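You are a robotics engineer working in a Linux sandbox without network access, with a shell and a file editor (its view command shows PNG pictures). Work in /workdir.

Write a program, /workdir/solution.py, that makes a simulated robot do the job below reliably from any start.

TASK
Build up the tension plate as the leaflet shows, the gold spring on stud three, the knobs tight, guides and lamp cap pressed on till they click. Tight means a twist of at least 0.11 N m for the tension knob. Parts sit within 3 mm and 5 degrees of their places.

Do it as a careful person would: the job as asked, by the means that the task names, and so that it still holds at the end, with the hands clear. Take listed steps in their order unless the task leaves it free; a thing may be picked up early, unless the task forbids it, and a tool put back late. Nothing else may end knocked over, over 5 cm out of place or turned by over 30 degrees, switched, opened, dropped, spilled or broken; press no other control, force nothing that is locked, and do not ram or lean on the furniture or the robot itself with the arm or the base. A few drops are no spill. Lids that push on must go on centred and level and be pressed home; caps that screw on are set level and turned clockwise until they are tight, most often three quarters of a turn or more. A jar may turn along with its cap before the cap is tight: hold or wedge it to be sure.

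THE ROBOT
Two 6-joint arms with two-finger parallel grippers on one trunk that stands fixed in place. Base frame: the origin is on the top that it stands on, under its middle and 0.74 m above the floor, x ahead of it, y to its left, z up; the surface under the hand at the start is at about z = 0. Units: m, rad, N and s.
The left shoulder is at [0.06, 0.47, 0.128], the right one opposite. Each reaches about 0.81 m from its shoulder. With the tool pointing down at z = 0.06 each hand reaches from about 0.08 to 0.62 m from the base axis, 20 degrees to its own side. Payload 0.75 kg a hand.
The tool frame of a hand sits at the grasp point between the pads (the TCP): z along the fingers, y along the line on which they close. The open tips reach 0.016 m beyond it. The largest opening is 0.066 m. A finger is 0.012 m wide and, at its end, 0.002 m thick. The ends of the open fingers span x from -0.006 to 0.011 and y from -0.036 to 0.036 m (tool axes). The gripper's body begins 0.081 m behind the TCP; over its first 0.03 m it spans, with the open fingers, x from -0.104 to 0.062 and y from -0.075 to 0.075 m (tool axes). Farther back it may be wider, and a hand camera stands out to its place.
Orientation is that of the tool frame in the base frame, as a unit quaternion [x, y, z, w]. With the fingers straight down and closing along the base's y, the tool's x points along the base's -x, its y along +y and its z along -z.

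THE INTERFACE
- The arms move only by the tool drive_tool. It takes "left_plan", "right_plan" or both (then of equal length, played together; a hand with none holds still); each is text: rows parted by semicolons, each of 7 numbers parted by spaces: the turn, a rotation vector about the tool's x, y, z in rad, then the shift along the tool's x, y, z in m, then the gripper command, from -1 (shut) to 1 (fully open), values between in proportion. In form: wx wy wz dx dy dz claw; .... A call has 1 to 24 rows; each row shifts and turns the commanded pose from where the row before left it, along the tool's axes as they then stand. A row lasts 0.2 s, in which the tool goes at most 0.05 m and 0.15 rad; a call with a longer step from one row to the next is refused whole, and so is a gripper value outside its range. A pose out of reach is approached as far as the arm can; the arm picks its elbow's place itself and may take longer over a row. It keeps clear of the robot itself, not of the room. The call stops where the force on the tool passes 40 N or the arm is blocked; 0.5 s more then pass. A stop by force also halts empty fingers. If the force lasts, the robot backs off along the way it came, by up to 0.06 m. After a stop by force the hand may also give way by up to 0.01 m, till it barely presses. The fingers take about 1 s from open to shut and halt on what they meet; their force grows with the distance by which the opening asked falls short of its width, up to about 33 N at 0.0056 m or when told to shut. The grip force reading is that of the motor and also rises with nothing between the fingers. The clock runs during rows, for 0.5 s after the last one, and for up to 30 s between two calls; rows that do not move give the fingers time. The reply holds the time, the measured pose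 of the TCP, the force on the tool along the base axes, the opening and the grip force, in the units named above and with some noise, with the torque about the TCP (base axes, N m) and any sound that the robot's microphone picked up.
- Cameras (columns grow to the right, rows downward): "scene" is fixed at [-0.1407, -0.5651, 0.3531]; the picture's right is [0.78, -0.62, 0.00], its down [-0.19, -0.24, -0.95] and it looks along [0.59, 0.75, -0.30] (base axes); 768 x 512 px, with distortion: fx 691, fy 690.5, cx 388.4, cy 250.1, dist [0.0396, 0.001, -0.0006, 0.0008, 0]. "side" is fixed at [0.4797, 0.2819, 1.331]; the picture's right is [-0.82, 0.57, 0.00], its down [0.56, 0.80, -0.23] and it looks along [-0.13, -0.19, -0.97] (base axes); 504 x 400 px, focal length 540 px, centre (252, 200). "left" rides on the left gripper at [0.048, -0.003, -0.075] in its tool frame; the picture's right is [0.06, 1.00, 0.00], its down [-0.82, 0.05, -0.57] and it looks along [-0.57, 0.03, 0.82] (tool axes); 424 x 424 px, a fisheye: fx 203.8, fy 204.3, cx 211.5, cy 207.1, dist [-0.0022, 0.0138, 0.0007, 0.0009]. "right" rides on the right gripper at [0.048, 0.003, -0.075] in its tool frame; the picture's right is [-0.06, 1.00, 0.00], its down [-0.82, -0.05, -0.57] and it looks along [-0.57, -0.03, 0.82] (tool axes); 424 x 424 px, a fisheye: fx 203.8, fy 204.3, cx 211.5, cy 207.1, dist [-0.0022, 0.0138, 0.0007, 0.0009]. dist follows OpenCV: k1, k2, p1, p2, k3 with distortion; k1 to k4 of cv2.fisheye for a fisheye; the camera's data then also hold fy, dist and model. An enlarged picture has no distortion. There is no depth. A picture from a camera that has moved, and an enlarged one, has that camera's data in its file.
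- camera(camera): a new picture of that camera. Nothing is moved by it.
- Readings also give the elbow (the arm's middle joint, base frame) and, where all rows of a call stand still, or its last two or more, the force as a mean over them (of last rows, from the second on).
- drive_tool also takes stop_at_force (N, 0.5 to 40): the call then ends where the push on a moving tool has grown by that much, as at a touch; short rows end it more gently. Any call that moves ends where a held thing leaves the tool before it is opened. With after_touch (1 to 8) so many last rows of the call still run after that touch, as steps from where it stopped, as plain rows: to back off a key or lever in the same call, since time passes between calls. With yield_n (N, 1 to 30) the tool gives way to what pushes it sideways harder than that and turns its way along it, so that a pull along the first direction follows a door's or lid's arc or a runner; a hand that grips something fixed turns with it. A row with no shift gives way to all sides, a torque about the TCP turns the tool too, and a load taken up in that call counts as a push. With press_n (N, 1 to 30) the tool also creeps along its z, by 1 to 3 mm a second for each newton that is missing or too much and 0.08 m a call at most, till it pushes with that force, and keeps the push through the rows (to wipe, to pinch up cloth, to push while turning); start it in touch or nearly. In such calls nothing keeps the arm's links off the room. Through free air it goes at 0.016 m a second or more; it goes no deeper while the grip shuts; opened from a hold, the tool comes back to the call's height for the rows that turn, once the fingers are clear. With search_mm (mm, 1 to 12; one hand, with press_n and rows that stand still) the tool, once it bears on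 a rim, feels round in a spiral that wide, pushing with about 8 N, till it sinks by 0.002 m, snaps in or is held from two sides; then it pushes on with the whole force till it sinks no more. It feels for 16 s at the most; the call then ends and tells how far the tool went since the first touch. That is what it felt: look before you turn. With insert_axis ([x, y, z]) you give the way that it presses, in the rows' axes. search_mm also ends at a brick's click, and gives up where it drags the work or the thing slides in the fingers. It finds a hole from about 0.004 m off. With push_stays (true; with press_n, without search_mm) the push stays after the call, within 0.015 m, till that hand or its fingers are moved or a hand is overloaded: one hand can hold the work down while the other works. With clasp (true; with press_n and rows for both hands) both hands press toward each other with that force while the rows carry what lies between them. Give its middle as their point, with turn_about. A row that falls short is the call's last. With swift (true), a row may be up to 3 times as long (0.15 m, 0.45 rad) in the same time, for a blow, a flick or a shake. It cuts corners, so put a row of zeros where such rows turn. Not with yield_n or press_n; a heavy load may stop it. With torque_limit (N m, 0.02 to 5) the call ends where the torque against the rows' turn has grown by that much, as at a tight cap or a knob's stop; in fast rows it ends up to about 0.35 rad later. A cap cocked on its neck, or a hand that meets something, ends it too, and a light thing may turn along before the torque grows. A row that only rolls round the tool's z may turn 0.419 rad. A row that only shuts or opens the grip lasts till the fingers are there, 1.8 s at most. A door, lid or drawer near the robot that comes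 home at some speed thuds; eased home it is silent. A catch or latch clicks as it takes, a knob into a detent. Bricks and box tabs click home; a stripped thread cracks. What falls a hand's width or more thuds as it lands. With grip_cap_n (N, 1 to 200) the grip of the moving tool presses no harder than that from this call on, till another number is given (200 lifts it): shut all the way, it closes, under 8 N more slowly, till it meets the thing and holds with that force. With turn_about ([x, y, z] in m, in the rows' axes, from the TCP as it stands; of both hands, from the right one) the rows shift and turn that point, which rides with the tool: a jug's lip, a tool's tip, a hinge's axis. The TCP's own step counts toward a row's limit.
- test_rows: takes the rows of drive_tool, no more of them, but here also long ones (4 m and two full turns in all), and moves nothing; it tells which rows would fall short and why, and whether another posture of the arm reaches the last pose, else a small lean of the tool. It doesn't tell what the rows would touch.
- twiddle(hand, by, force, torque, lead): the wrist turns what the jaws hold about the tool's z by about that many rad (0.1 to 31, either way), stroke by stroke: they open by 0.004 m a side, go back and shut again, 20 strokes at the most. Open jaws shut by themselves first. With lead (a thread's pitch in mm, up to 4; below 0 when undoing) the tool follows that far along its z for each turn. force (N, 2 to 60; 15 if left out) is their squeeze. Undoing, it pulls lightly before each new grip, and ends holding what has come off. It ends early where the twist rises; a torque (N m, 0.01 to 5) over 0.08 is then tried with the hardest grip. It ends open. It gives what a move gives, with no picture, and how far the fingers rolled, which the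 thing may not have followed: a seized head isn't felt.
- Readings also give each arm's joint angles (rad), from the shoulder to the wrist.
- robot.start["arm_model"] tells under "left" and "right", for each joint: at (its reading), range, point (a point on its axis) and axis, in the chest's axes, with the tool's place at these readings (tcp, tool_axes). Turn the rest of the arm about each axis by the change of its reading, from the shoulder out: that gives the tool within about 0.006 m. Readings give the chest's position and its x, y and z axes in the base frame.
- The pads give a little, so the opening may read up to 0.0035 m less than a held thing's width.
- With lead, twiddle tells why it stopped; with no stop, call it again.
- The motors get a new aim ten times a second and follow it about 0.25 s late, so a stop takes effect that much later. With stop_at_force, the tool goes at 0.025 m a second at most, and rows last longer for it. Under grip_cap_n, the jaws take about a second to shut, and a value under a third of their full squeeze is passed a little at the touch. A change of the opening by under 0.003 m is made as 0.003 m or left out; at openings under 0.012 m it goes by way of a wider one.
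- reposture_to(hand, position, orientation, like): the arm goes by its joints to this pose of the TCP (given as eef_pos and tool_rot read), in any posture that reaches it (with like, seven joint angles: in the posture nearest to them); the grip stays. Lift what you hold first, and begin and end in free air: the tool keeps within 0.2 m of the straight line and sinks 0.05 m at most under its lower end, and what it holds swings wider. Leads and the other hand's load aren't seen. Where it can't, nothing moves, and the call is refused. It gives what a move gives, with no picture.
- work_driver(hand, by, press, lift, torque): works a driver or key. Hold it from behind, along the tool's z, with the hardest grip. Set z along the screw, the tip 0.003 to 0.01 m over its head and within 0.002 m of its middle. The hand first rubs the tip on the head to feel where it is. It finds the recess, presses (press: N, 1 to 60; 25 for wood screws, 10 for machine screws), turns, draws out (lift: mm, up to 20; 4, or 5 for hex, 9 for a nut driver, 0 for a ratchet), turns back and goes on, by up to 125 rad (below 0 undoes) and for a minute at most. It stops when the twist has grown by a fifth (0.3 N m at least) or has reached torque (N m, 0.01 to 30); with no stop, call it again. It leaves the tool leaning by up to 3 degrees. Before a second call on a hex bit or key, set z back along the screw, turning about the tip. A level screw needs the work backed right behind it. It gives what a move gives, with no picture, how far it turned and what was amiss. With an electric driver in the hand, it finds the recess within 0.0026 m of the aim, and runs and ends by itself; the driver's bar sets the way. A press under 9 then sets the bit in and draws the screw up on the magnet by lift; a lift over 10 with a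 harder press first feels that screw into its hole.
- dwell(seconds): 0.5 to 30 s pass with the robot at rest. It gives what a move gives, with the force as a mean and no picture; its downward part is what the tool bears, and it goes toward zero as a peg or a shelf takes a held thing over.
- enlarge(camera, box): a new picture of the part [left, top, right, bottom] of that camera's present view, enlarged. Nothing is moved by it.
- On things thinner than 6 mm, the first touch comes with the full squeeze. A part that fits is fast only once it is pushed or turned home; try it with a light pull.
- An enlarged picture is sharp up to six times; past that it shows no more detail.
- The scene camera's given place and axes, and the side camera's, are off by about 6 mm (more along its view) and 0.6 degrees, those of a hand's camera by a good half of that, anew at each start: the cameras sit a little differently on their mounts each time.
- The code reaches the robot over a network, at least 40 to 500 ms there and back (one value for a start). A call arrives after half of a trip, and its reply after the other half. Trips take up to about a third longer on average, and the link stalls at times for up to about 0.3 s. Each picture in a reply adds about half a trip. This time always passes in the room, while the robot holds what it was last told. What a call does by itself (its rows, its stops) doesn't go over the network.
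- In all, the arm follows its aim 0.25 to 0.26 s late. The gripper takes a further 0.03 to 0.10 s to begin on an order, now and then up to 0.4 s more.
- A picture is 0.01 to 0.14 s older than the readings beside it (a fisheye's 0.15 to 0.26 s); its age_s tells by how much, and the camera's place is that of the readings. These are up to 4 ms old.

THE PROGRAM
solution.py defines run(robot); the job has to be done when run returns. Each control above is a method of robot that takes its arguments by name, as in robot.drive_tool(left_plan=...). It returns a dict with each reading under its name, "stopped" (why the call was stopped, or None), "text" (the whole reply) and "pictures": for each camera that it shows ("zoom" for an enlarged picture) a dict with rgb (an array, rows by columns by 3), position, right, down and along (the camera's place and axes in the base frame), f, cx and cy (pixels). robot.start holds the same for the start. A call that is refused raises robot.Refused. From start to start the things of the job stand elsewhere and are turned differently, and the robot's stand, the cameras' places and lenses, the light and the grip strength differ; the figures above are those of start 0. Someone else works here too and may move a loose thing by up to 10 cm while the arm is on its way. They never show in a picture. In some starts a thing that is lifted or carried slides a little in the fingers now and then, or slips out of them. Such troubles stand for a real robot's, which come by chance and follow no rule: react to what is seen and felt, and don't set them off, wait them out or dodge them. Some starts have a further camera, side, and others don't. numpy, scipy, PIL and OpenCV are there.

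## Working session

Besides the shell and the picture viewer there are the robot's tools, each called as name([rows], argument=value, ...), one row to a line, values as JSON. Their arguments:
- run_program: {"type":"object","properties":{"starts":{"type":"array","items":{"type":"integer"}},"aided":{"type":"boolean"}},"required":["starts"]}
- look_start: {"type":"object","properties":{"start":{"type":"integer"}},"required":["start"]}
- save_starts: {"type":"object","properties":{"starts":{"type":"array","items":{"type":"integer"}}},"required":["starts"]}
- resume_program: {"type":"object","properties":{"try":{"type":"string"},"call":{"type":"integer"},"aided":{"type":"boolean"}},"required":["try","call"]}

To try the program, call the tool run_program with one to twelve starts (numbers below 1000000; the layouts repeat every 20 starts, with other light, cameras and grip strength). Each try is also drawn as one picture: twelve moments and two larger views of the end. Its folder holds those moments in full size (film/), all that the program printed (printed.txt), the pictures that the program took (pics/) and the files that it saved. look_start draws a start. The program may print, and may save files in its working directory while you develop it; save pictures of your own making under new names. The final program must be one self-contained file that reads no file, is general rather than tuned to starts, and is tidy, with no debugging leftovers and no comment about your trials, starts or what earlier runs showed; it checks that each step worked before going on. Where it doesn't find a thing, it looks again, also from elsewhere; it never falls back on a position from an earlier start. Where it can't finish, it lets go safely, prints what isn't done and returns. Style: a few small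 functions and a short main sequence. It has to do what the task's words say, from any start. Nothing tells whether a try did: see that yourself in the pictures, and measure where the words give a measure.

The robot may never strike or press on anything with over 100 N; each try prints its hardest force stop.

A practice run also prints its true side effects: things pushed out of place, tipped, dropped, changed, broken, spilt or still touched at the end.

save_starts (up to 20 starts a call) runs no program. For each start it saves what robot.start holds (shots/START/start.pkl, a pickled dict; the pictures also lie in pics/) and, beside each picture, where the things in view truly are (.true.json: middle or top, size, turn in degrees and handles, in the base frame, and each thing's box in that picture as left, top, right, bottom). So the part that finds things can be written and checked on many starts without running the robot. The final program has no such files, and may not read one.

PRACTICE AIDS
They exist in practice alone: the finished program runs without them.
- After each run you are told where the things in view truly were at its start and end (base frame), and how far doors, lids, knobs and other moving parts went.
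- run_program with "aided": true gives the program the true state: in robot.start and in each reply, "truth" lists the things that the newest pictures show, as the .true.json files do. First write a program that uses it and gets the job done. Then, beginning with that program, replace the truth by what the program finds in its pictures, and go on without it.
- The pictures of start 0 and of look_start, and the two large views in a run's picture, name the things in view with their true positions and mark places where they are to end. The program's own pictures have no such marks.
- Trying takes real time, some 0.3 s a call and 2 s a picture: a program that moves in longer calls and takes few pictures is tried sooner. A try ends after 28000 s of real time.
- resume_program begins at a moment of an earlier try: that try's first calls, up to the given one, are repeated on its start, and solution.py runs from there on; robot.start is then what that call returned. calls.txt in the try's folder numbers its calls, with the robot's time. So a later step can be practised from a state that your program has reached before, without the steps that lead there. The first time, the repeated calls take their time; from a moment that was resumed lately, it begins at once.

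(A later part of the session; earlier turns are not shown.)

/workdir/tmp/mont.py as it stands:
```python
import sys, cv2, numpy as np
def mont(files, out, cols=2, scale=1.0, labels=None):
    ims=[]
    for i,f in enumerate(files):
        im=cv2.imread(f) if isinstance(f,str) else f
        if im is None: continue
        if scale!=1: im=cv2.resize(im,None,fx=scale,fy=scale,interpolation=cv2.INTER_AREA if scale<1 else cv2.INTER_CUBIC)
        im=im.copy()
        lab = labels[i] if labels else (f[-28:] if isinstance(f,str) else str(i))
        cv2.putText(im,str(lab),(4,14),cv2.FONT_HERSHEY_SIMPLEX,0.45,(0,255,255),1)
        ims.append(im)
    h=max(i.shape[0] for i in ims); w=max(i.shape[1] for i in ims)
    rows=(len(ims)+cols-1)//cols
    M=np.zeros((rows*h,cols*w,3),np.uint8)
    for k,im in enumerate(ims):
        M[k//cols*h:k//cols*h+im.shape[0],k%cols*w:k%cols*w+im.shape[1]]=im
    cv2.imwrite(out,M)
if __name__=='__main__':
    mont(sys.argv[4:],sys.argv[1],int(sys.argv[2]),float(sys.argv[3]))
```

View /workdir/tmp/a.png

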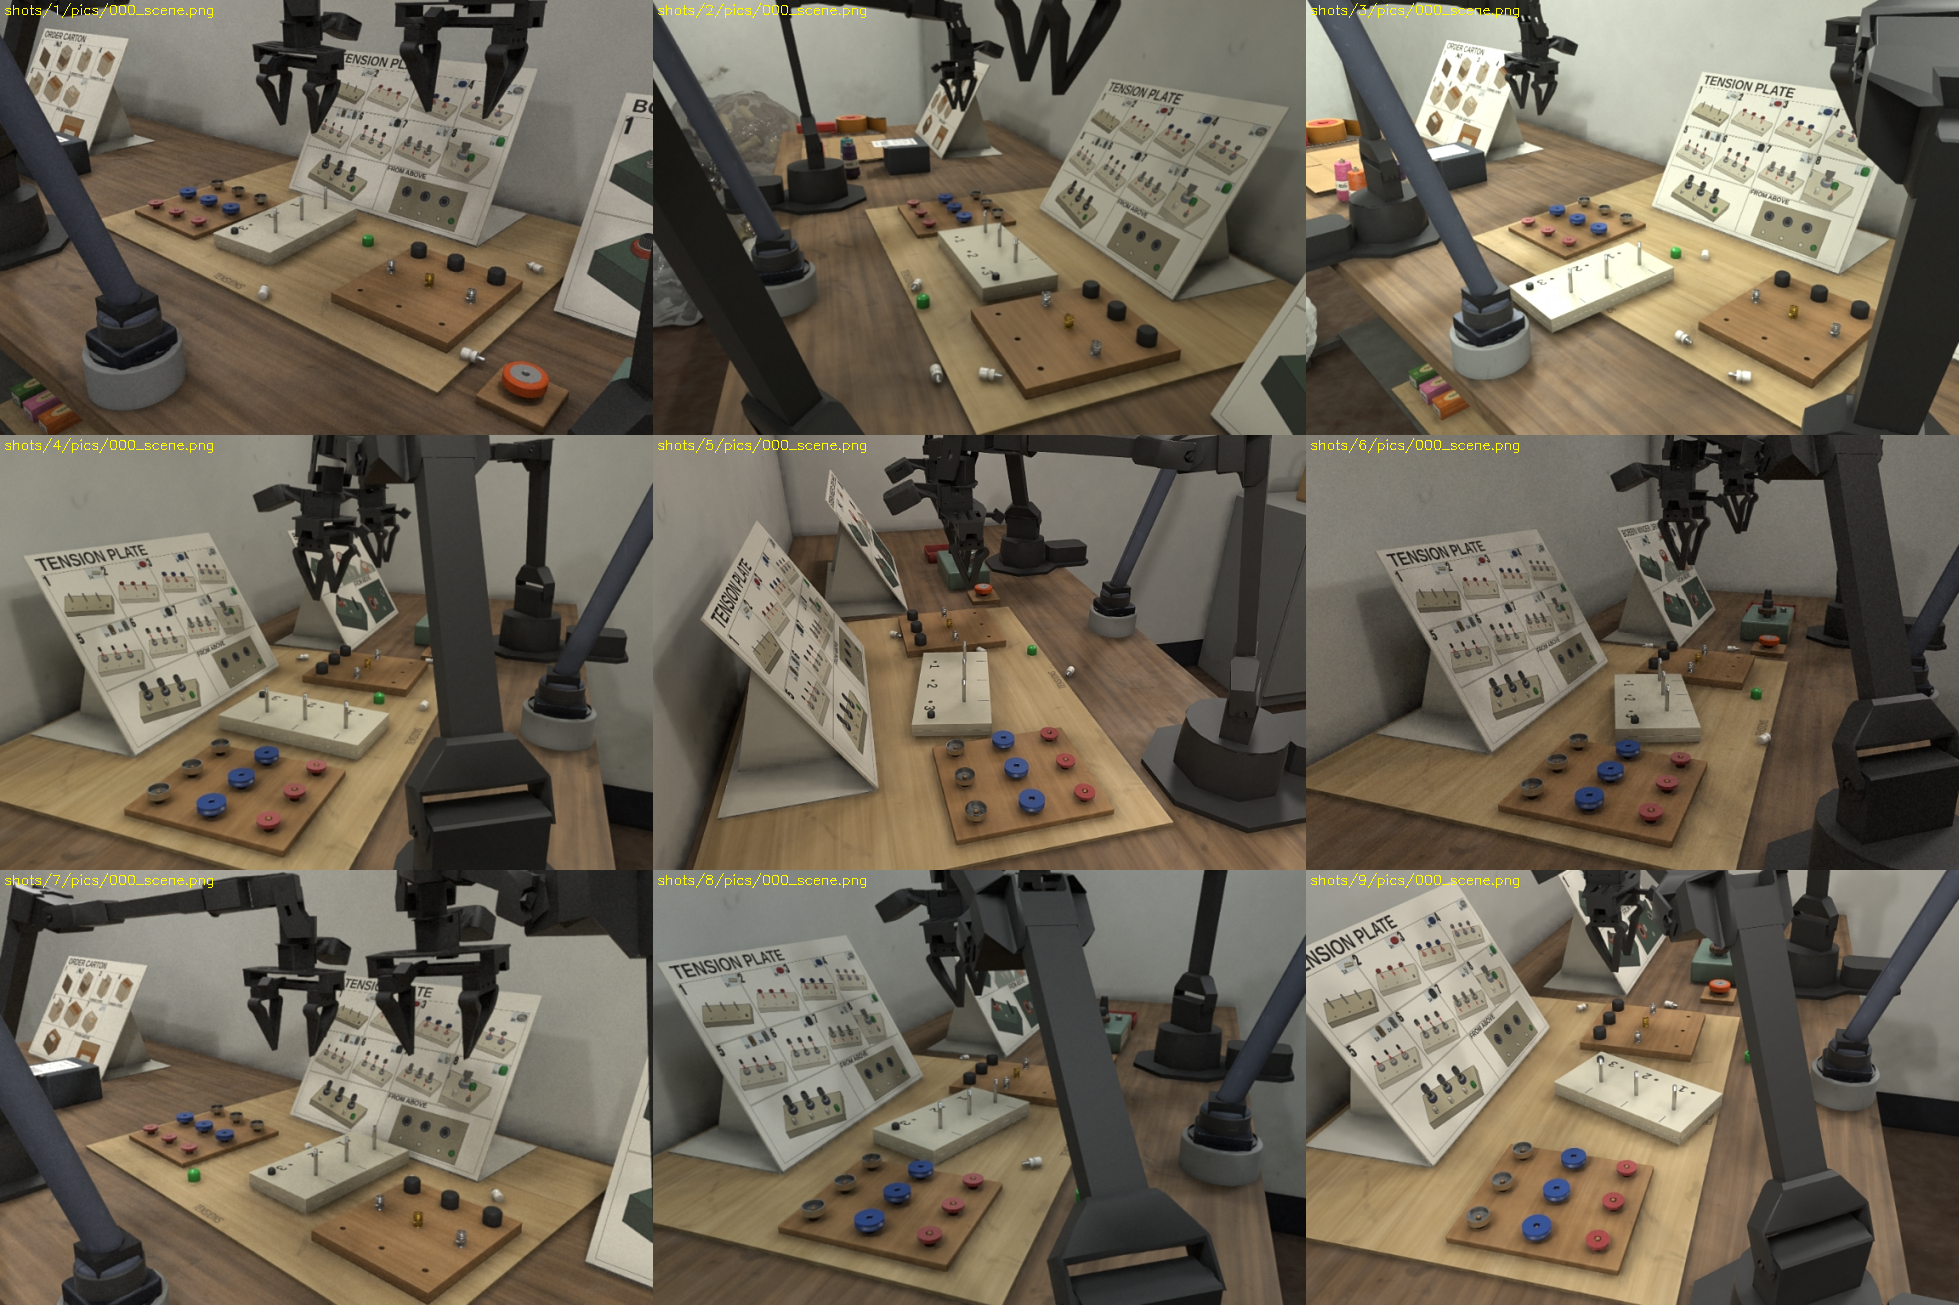

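View /workdir/tmp/b.png

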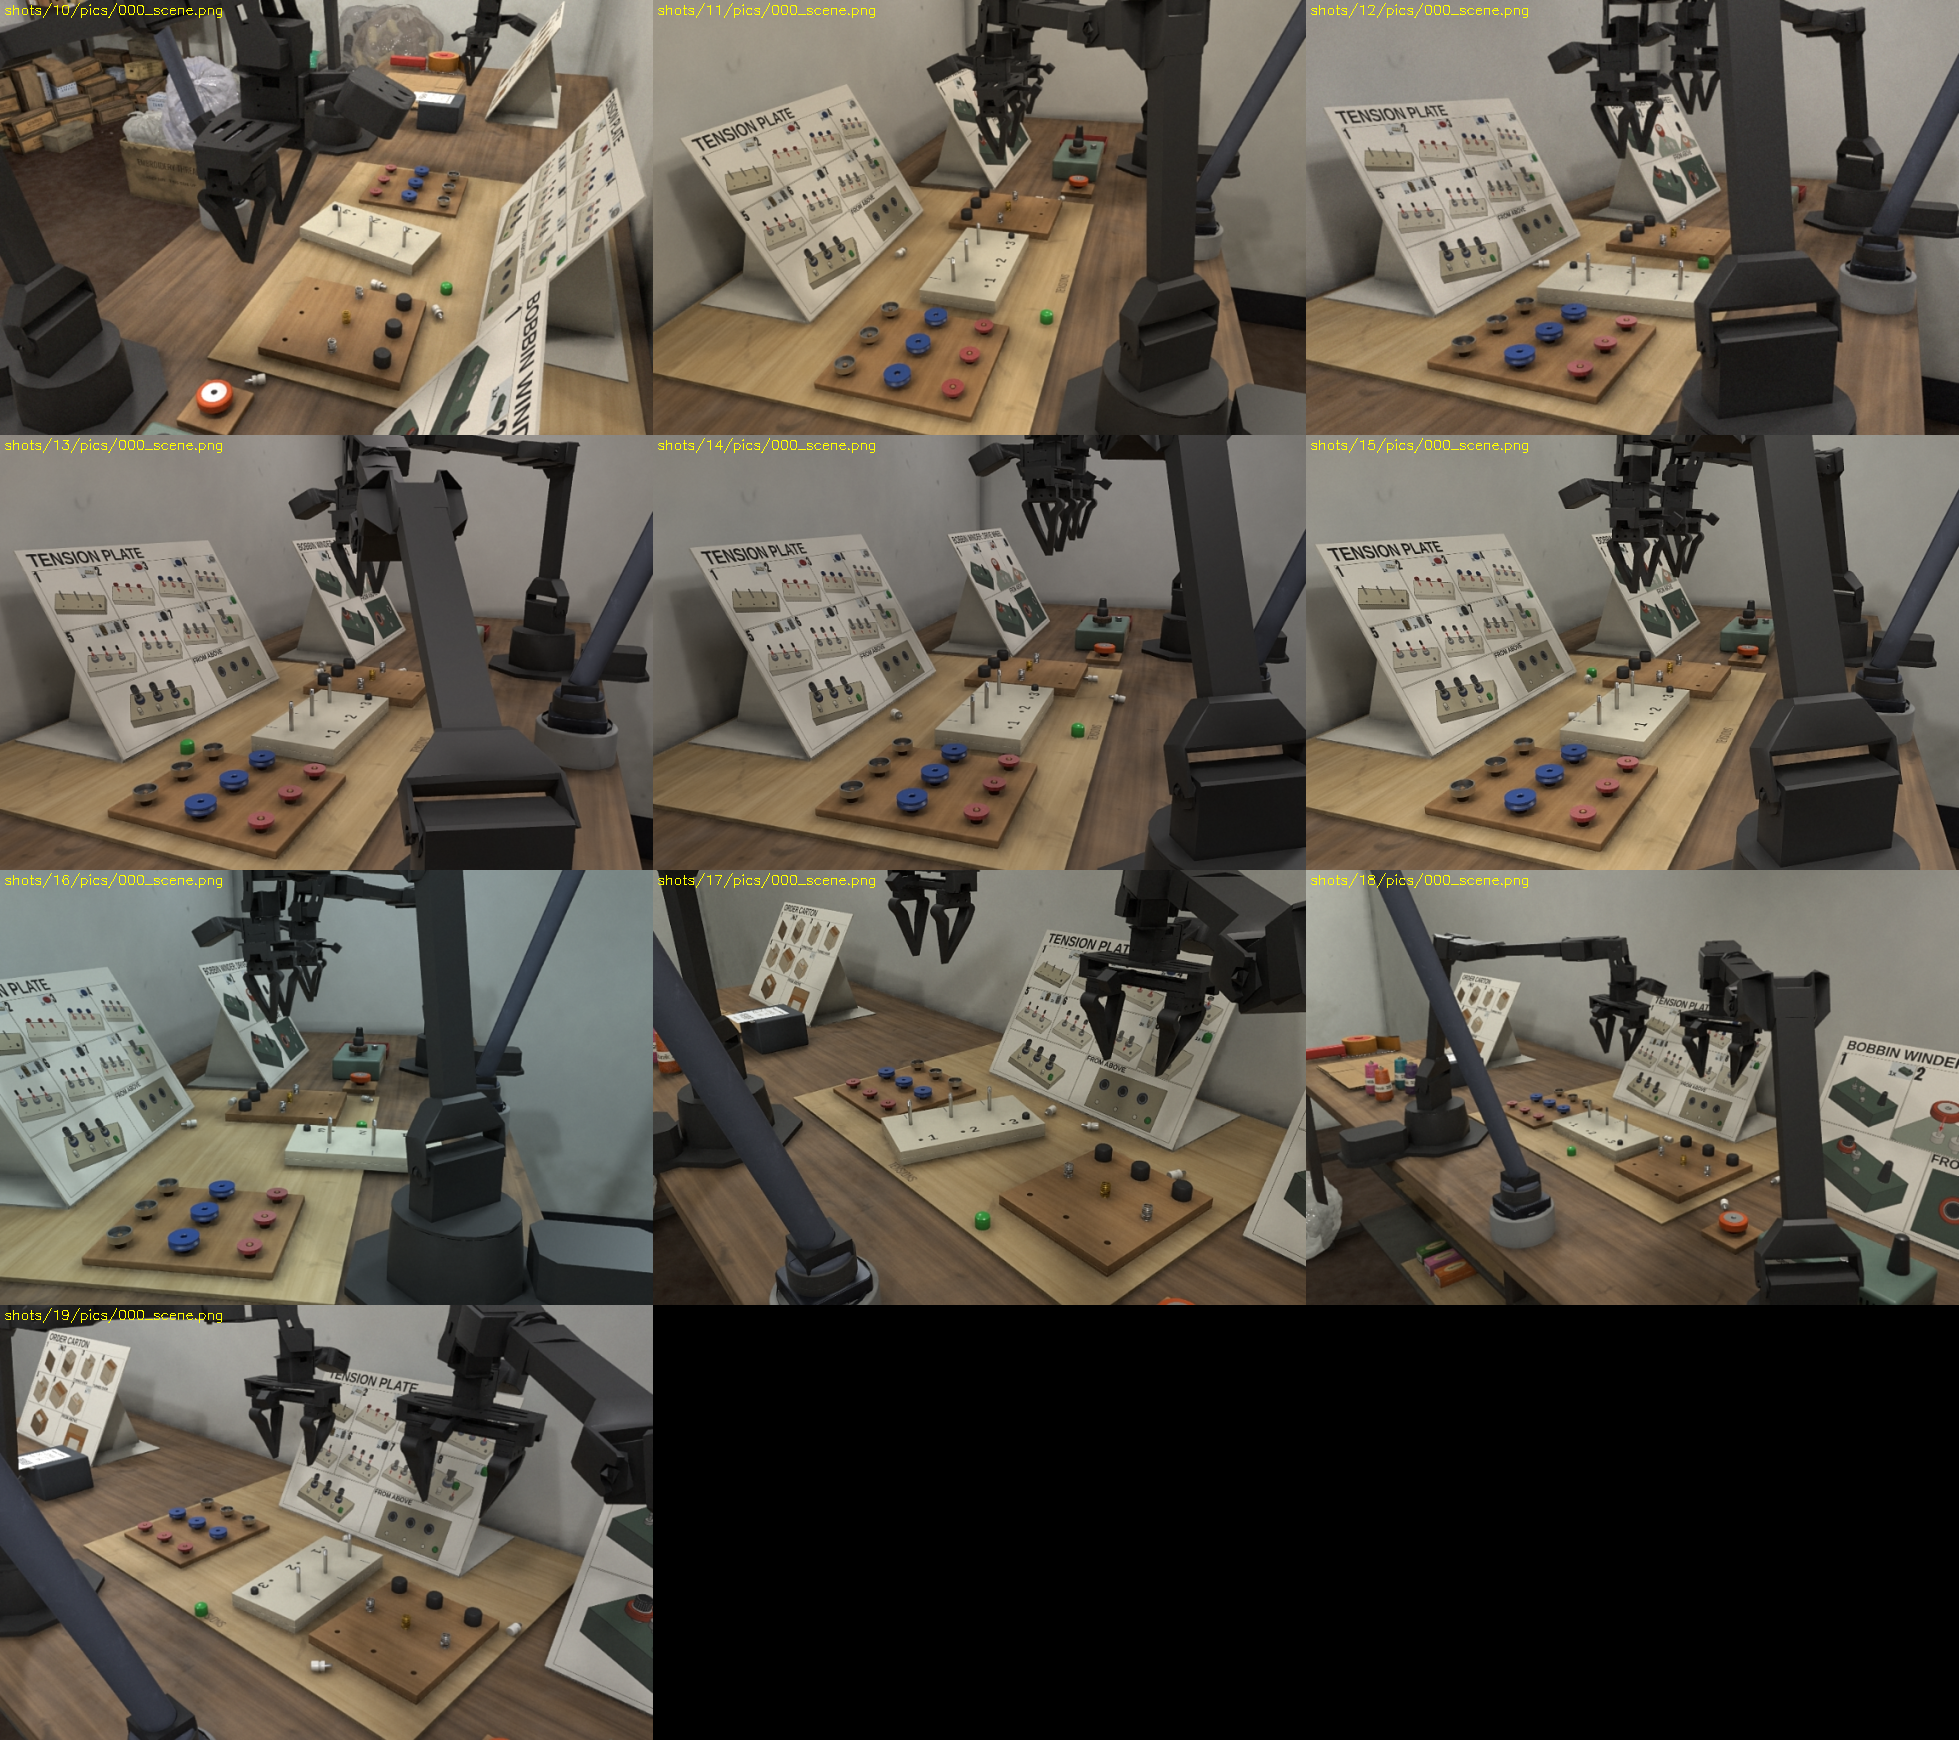

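```bash
cd /workdir; cat > solution.py <<'E'
import numpy as np
from PIL import Image
def run(robot):
    boxes={'l_all':[450,80,760,330],'l1':[500,105,640,200],'l2':[610,120,750,220],'l3':[480,160,620,255],'l4':[590,180,730,275],'l5':[450,210,600,310],'l6':[520,220,700,340],
      'plate':[325,235,485,360],'guides':[295,410,425,470],'guide1':[285,320,345,370],'trayR':[440,320,610,440],'trayL':[280,215,435,290]}
    for k,b in boxes.items():
        r=robot.enlarge(camera='scene',box=b)
        p=r['pictures']['zoom']
        print(k,{a:(v if a!='rgb' else v.shape) for a,v in p.items()}, r['t'])
        Image.fromarray(p['rgb']).save(f'z_{k}.png')
    print(r['text'])
    print([m for m in dir(robot) if not m.startswith('_')])
E
```

```text
(no output)
```

run_program(starts=[2])

```text
start 2: the program crashed; ended at 0 s after 1 calls; force stops 0; side effects: none; picture: runs/002_start2/film.png
truly, at the start (base frame, m): tension plate middle [0.326, 0.01, 0.039], turned -87.0 degrees; felt washer middle [0.248, 0.303, 0.027], turned 3.0 degrees; tension disc middle [0.318, 0.307, 0.029], turned 3.0 degrees; spring seat middle [0.388, 0.311, 0.029], turned 3.0 degrees; spring middle [0.354, -0.286, 0.03], turned 3.0 degrees; felt washer middle [0.252, 0.241, 0.027], turned 3.0 degrees; tension disc middle [0.322, 0.245, 0.029], turned 3.0 degrees; spring seat middle [0.392, 0.25, 0.029], turned 3.0 degrees; spring middle [0.346, -0.162, 0.03], turned 3.0 degrees; felt washer middle [0.256, 0.179, 0.027], turned 3.0 degrees; tension disc middle [0.325, 0.184, 0.029], turned 3.0 degrees; spring seat middle [0.395, 0.188, 0.029], turned 3.0 degrees; spring middle [0.35, -0.224, 0.03], turned 3.0 degrees; tension knob middle [0.416, -0.158, 0.031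], turned 3.0 degrees; thread guide middle [0.175, -0.248, 0.006], turned 177.0 degrees; tension knob middle [0.42, -0.22, 0.031], turned 3.0 degrees
truly, at the end (base frame, m): tension plate middle [0.326, 0.01, 0.039], turned -87.0 degrees; felt washer middle [0.248, 0.303, 0.027], turned 3.0 degrees; tension disc middle [0.318, 0.307, 0.029], turned 3.0 degrees; spring seat middle [0.388, 0.311, 0.029], turned 3.0 degrees; spring middle [0.354, -0.286, 0.03], turned 3.0 degrees; felt washer middle [0.252, 0.241, 0.027], turned 3.0 degrees; tension disc middle [0.322, 0.245, 0.029], turned 3.0 degrees; spring seat middle [0.392, 0.25, 0.029], turned 3.0 degrees; spring middle [0.346, -0.162, 0.03], turned 3.0 degrees; felt washer middle [0.256, 0.179, 0.027], turned 3.0 degrees; tension disc middle [0.325, 0.184, 0.029], turned 3.0 degrees; spring seat middle [0.395, 0.188, 0.029], turned 3.0 degrees; spring middle [0.35, -0.224, 0.03], turned 3.0 degrees; tension knob middle [0.416, -0.158, 0.031], turned 3.0 degrees; thread guide middle [0.175, -0.248, 0.006], turned 177.0 degrees; tension knob middle [0.42, -0.22, 0.031], turned 3.0 degrees
Traceback (most recent call last):
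  File "solution.py", line 9, in run
    print(k,{a:(v if a!='rgb' else v.shape) for a,v in p.items()}, r['t'])
                                                                   ~^^^^^
KeyError: 't'
```

```bash
cd /workdir; sed -i "s/, r\['t'\])/, [k for k in r])/" solution.py; ls -R runs | head -30; cat runs/002_start2/calls.txt
```

```text
runs:
002_start2

runs/002_start2:
calls.txt
film
film.png
pics
printed.txt
solution.py

runs/002_start2/film:
00_0s.png
01_0s.png
02_0s.png
03_0s.png
04_0s.png
05_0s.png
06_0s.png
07_0s.png
08_0s.png
09_0s.png
10_0s.png
11_0s.png

runs/002_start2/pics:
000_left.json
000_left.png
000_right.json
000_right.png
1 0.1 s enlarge
```

run_program(starts=[2])

```text
start 2: the program ran to its end; ended at 3 s after 12 calls; force stops 0; side effects: none; picture: runs/003_start2/film.png
truly, at the start (base frame, m): tension plate middle [0.326, 0.01, 0.039], turned -87.0 degrees; felt washer middle [0.248, 0.303, 0.027], turned 3.0 degrees; tension disc middle [0.318, 0.307, 0.029], turned 3.0 degrees; spring seat middle [0.388, 0.311, 0.029], turned 3.0 degrees; spring middle [0.354, -0.286, 0.03], turned 3.0 degrees; felt washer middle [0.252, 0.241, 0.027], turned 3.0 degrees; tension disc middle [0.322, 0.245, 0.029], turned 3.0 degrees; spring seat middle [0.392, 0.25, 0.029], turned 3.0 degrees; spring middle [0.346, -0.162, 0.03], turned 3.0 degrees; felt washer middle [0.256, 0.179, 0.027], turned 3.0 degrees; tension disc middle [0.325, 0.184, 0.029], turned 3.0 degrees; spring seat middle [0.395, 0.188, 0.029], turned 3.0 degrees; spring middle [0.35, -0.224, 0.03], turned 3.0 degrees; tension knob middle [0.416, -0.158, 0.031], turned 3.0 degrees; thread guide middle [0.175, -0.248, 0.006], turned 177.0 degrees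; tension knob middle [0.42, -0.22, 0.031], turned 3.0 degrees
truly, at the end (base frame, m): tension plate middle [0.326, 0.01, 0.039], turned -87.0 degrees; felt washer middle [0.248, 0.303, 0.027], turned 3.0 degrees; tension disc middle [0.318, 0.307, 0.029], turned 3.0 degrees; spring seat middle [0.388, 0.311, 0.029], turned 3.0 degrees; spring middle [0.354, -0.286, 0.03], turned 3.0 degrees; felt washer middle [0.252, 0.241, 0.027], turned 3.0 degrees; tension disc middle [0.322, 0.245, 0.029], turned 3.0 degrees; spring seat middle [0.392, 0.25, 0.029], turned 3.0 degrees; spring middle [0.346, -0.162, 0.03], turned 3.0 degrees; felt washer middle [0.256, 0.179, 0.027], turned 3.0 degrees; tension disc middle [0.325, 0.184, 0.029], turned 3.0 degrees; spring seat middle [0.395, 0.188, 0.029], turned 3.0 degrees; spring middle [0.35, -0.224, 0.03], turned 3.0 degrees; tension knob middle [0.416, -0.158, 0.031], turned 3.0 degrees; thread guide middle [0.175, -0.248, 0.006], turned 177.0 degrees; tension knob middle [0.42, -0.22, 0.031], turned 3.0 degrees

l5 {'position': array([ 0.0773, -0.7459,  0.3882]), 'right': array([ 0.9541, -0.2995,  0.    ]), 'down': array([-0.0994, -0.3166, -0.9433]), 'along': array([ 0.2825,  0.9   , -0.3319]), 'f': 3179.1, 'cx': -312.7, 'cy': 205.0, 'age_s': 0.048, 'rgb': (512, 768, 3)} ['stopped', 'text', '5.12 times; it has an f, cx and cy of its own', 'pictures']
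l6 {'position': array([ 0.0773, -0.7459,  0.3882]), 'right': array([ 0.9541, -0.2995,  0.    ]), 'down': array([-0.0994, -0.3166, -0.9433]), 'along': array([ 0.2825,  0.9   , -0.3319]), 'f': 2653.9, 'cx': -555.5, 'cy': 128.1, 'age_s': 0.051, 'rgb': (512, 768, 3)} ['stopped', 'text', '4.28 times; it has an f, cx and cy of its own', 'pictures']
plate {'position': array([ 0.0773, -0.7459,  0.3882]), 'right': array([ 0.9541, -0.2995,  0.    ]), 'down': array([-0.0994, -0.3166, -0.9433]), 'along': array([ 0.2825,  0.9   , -0.3319]), 'f': 2542.9, 'cx': 316.2, 'cy': 61.8, 'age_s': 0.022, 'rgb': (512, 768, 3)} ['stopped', 'text', '4.10 times; it has an f, cx and cy of its own', 'pictures']
guides {'position': array([ 0.0773, -0.7459,  0.3882]), 'right': array([ 0.9541, -0.2995,  0.    ]), 'down': array([-0.0994, -0.3166, -0.9433]), 'along': array([ 0.2825,  0.9   , -0.3319]), 'f': 3677.2, 'cx': 551.9, 'cy': -865.9, 'age_s': 0.046, 'rgb': (512, 768, 3)} ['stopped', 'text', '5.92 times; it has an f, cx and cy of its own', 'pictures']
guide1 {'position': array([ 0.0773, -0.7459,  0.3882]), 'right': array([ 0.9541, -0.2995,  0.    ]), 'down': array([-0.0994, -0.3166, -0.9433]), 'along': array([ 0.2825,  0.9   , -0.3319]), 'f': 6363.4, 'cx': 1136.0, 'cy': -716.6, 'age_s': 0.023, 'rgb': (512, 768, 3)} ['stopped', 'text', '10.25 times; it has an f, cx and cy of its own', 'pictures']
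trayR {'position': array([ 0.0773, -0.7459,  0.3882]), 'right': array([ 0.9541, -0.2995,  0.    ]), 'down': array([-0.0994, -0.3166, -0.9433]), 'along': array([ 0.2825,  0.9   , -0.3319]), 'f': 2652.2, 'cx': -196.2, 'cy': -297.3, 'age_s': 0.024, 'rgb': (512, 768, 3)} ['stopped', 'text', '4.27 times; it has an f, cx and cy of its own', 'pictures']
trayL {'position': array([ 0.0773, -0.7459,  0.3882]), 'right': array([ 0.9541, -0.2995,  0.    ]), 'down': array([-0.0994, -0.3166, -0.9433]), 'along': array([ 0.2825,  0.9   , -0.3319]), 'f': 3077.6, 'cx': 536.9, 'cy': 244.1, 'age_s': 0.024, 'rgb': (512, 768, 3)} ['stopped', 'text', '4.96 times; it has an f, cx and cy of its own', 'pictures']
4.96 times; it has an f, cx and cy of its own
['Refused', 'start']
```

```bash
cd /workdir; ls runs/003_start2; python3 tmp/mont.py tmp/a.png 2 1 runs/003_start2/z_l{1,2,3,4,5,6}.png; python3 tmp/mont.py tmp/b.png 2 1 runs/003_start2/z_{plate,guides,guide1,trayR,trayL}.png
```

```text
calls.txt
film
film.png
pics
printed.txt
solution.py
z_guide1.png
z_guides.png
z_l1.png
z_l2.png
z_l3.png
z_l4.png
z_l5.png
z_l6.png
z_l_all.png
z_plate.png
z_trayL.png
z_trayR.png
```

View /workdir/tmp/a.png

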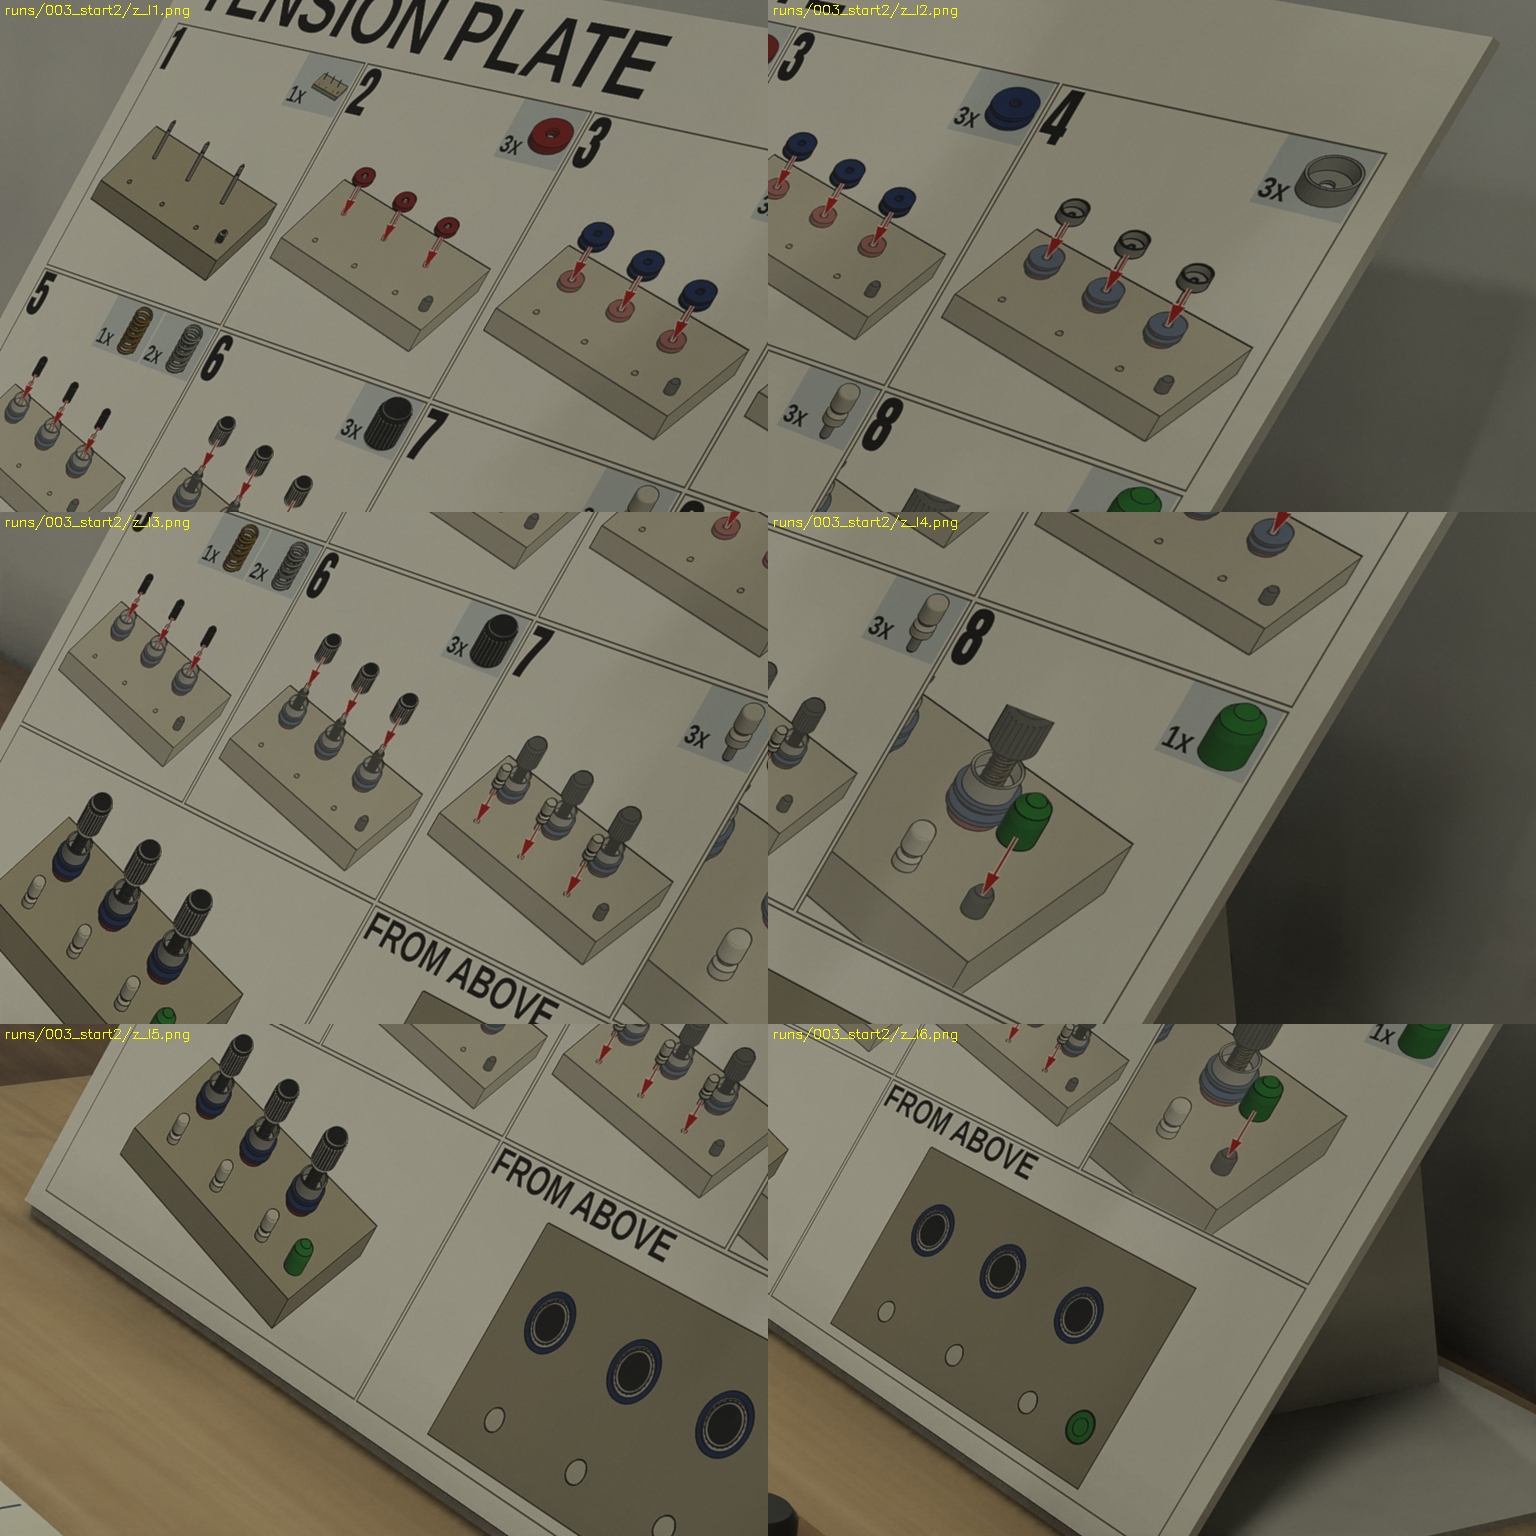

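View /workdir/tmp/b.png

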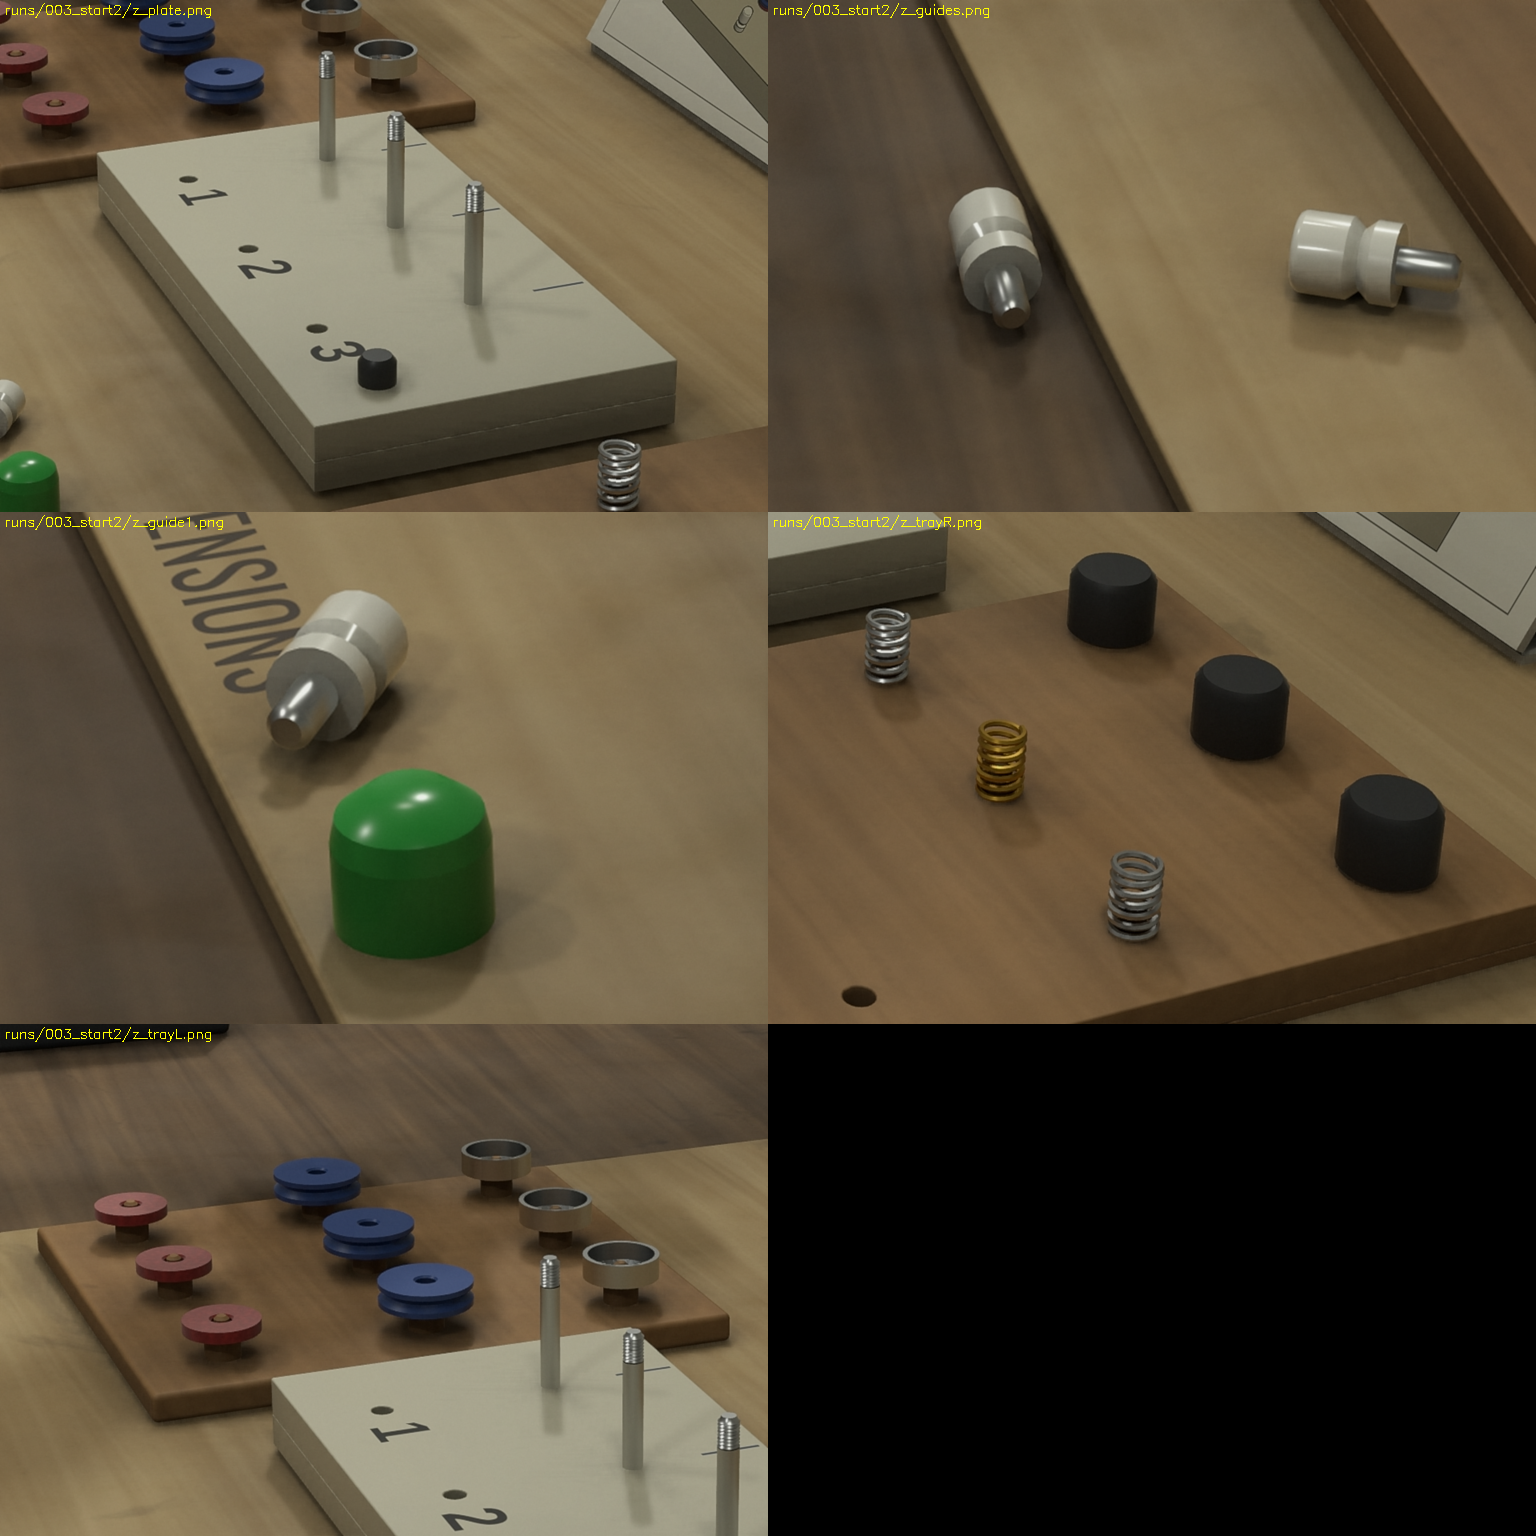

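```bash
cd /workdir; cat > solution.py <<'E'
import numpy as np, time
from PIL import Image
from scipy.spatial.transform import Rotation as Ro
def show(tag,r):
    print(tag, r['t'], r['left_eef_pos'], np.round(np.degrees((Ro.from_quat(r['left_tool_rot'])*Ro.from_quat([0,1,0,0]).inv()).as_rotvec()),2), r['left_ft_force'], r['left_opening'], r['left_joint angles'], list(r.get('pictures',{})), r['stopped'])
def run(robot):
    show('start',robot.start)
    t0=time.time()
    r=robot.drive_tool(left_plan='0 0 0 0 0 0 1')
    print(time.time()-t0); print(r['text']); print(list(r)); print(r.get('truth'))
    show('zero',r)
    for k in range(2):
        r=robot.drive_tool(left_plan='0 0 0 0 0 0.025 1;0 0 0 0 0 0.025 1'); show('down 50',r)
        r=robot.drive_tool(left_plan='0 0 0 0 0 0 1'); show('zero',r)
    for k in range(8):
        r=robot.drive_tool(left_plan='0 0 0 0 0.001 0 1'); show('y+1',r)
    for k in range(8):
        r=robot.drive_tool(left_plan='0 0 0 0 -0.001 0 1'); show('y-1',r)
    print(time.time()-t0)
    t0=time.time()
    r=robot.camera(camera='left'); print(time.time()-t0, r['text'], list(r)); t0=time.time()
    Image.fromarray(r['pictures']['left']['rgb']).save('c.png')
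    for k,b in enumerate([[0,0,424,424],[62,57,362,357],[112,107,312,307],[162,157,262,257],[150,20,250,120]]):
        r=robot.enlarge(camera='left',box=b); p=r['pictures']['zoom']; print(time.time()-t0); t0=time.time()
        print(k,{a:(v if a!='rgb' else v.shape) for a,v in p.items()})
        Image.fromarray(p['rgb']).save(f'z{k}.png')
    r=robot.dwell(seconds=0.5); print(time.time()-t0); show('dwell',r)
    r=robot.drive_tool(left_plan='0 0 0 0 0 0 -1'); show('shut',r)
    r=robot.enlarge(camera='left',box=[112,107,312,307]); Image.fromarray(r['pictures']['zoom']['rgb']).save(f'z5.png')
    r=robot.test_rows(left_plan='0 0 0 0 0.3 0 1; 0 0 0 -0.3 0 0 1;0 0 0 0 -0.9 0 1'); print(r)
E
```

```text
(no output)
```

run_program(starts=[0], aided=true)

```text
start 0: the program ran to its end; ended at 25 s after 31 calls; force stops 0; side effects: none; picture: runs/004_start0/film.png
truly, at the start (base frame, m): tension plate middle [0.388, 0.13, 0.039], turned -6.0 degrees; felt washer middle [0.273, 0.394, 0.027], turned 0.0 degrees; tension disc middle [0.343, 0.395, 0.029], turned 0.0 degrees; spring seat middle [0.413, 0.395, 0.029], turned 0.0 degrees; spring middle [0.346, -0.199, 0.03], turned 0.0 degrees; felt washer middle [0.273, 0.332, 0.027], turned 0.0 degrees; tension disc middle [0.343, 0.333, 0.029], turned 0.0 degrees; spring seat middle [0.413, 0.333, 0.029], turned 0.0 degrees; spring middle [0.346, -0.075, 0.03], turned 0.0 degrees; felt washer middle [0.274, 0.27, 0.027], turned 0.0 degrees; tension disc middle [0.344, 0.271, 0.029], turned 0.0 degrees; spring seat middle [0.414, 0.271, 0.029], turned 0.0 degrees; spring middle [0.346, -0.137, 0.03], turned 0.0 degrees; tension knob middle [0.416, -0.075, 0.031], turned 0.0 degrees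; thread guide middle [0.199, -0.057, 0.013], turned -2.0 degrees; tension knob middle [0.416, -0.137, 0.031], turned 0.0 degrees
truly, at the end (base frame, m): tension plate middle [0.388, 0.13, 0.039], turned -6.0 degrees; felt washer middle [0.273, 0.394, 0.027], turned 0.0 degrees; tension disc middle [0.343, 0.395, 0.029], turned 0.0 degrees; spring seat middle [0.413, 0.395, 0.029], turned 0.0 degrees; spring middle [0.346, -0.199, 0.03], turned 0.0 degrees; felt washer middle [0.273, 0.332, 0.027], turned 0.0 degrees; tension disc middle [0.343, 0.333, 0.029], turned 0.0 degrees; spring seat middle [0.413, 0.333, 0.029], turned 0.0 degrees; spring middle [0.346, -0.075, 0.03], turned 0.0 degrees; felt washer middle [0.274, 0.27, 0.027], turned 0.0 degrees; tension disc middle [0.344, 0.271, 0.029], turned 0.0 degrees; spring seat middle [0.414, 0.271, 0.029], turned 0.0 degrees; spring middle [0.346, -0.137, 0.03], turned 0.0 degrees; tension knob middle [0.416, -0.075, 0.031], turned 0.0 degrees; thread guide middle [0.199, -0.057, 0.013], turned -2.0 degrees; tension knob middle [0.416, -0.137, 0.031], turned 0.0 degrees
0 rad; no clear posture reaches the last pose from here)', 'left hand would fall short': 'row 2, 3 (row 2: the arm is stretched; short by 0.012 m and 0.0 rad; no clear posture reaches the last pose from here)', 'truth': [{'name': 'tension plate', 'centre': [0.388, 0.13, 0.039], 'size': [0.23, 0.12, 0.066], 'yaw': -6.0, 'tilt': 0, 'foot_top_z': [0.006, 0.072]}, {'name': 'felt washer', 'centre': [0.273, 0.394, 0.027], 'size': [0.026, 0.026, 0.004], 'yaw': 0.0, 'tilt': 0, 'foot_top_z': [0.025, 0.029]}, {'name': 'tension disc', 'centre': [0.343, 0.395, 0.029], 'size': [0.032, 0.03, 0.008], 'yaw': 0.0, 'tilt': 0, 'foot_top_z': [0.025, 0.033]}, {'name':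 'spring seat', 'centre': [0.413, 0.395, 0.029], 'size': [0.026, 0.025, 0.008], 'yaw': 0.0, 'tilt': 0, 'foot_top_z': [0.025, 0.033]}, {'name': 'spring', 'centre': [0.346, -0.199, 0.03], 'size': [0.013, 0.013, 0.018], 'yaw': 0.0, 'tilt': 0, 'foot_top_z': [0.021, 0.039]}, {'name': 'felt washer', 'centre': [0.273, 0.332, 0.027], 'size': [0.026, 0.026, 0.004], 'yaw': 0.0, 'tilt': 0, 'foot_top_z': [0.025, 0.029]}, {'name': 'tension disc', 'centre': [0.343, 0.333, 0.029], 'size': [0.032, 0.03, 0.008], 'yaw': 0.0, 'tilt': 0, 'foot_top_z': [0.025, 0.033]}, {'name': 'spring seat', 'centre': [0.413, 0.333, 0.029], 'size': [0.026, 0.025, 0.008], 'yaw': 0.0, 'tilt': 0, 'foot_top_z': [0.025, 0.033]}, {'name': 'spring', 'centre': [0.346, -0.075, 0.03], 'size': [0.013, 0.013, 0.018], 'yaw': 0.0, 'tilt': 0, 'foot_top_z': [0.021, 0.039]}, {'name': 'felt washer', 'centre': [0.274, 0.27, 0.027], 'size': [0.026, 0.026, 0.004], 'yaw': 0.0, 'tilt': 0, 'foot_top_z': [0.025, 0.029]}, {'name': 'tension disc', 'centre': [0.344, 0.271, 0.029], 'size': [0.032, 0.03, 0.008], 'yaw': 0.0, 'tilt': 0, 'foot_top_z': [0.025, 0.033]}, {'name': 'spring seat', 'centre': [0.414, 0.271, 0.029], 'size': [0.026, 0.025, 0.008], 'yaw': 0.0, 'tilt': 0, 'foot_top_z': [0.025, 0.033]}, {'name': 'spring', 'centre': [0.346, -0.137, 0.03], 'size': [0.013, 0.013, 0.018], 'yaw': 0.0, 'tilt': 0, 'foot_top_z': [0.021, 0.039]}, {'name': 'tension knob', 'centre': [0.416, -0.075, 0.031], 'size': [0.024, 0.023, 0.019], 'yaw': 0.0, 'tilt': 0, 'foot_top_z': [0.021, 0.04]}, {'name': 'thread guide', 'centre': [0.199, -0.057, 0.013], 'size': [0.013, 0.013, 0.027], 'yaw': -2.0, 'tilt': 90, 'foot_top_z': [0.006, 0.019]}, {'name': 'tension knob', 'centre': [0.416, -0.137, 0.031], 'size': [0.024, 0.023, 0.019], 'yaw': 0.0, 'tilt': 0, 'foot_top_z':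 [0.021, 0.04]}], 'pictures': {}}
```

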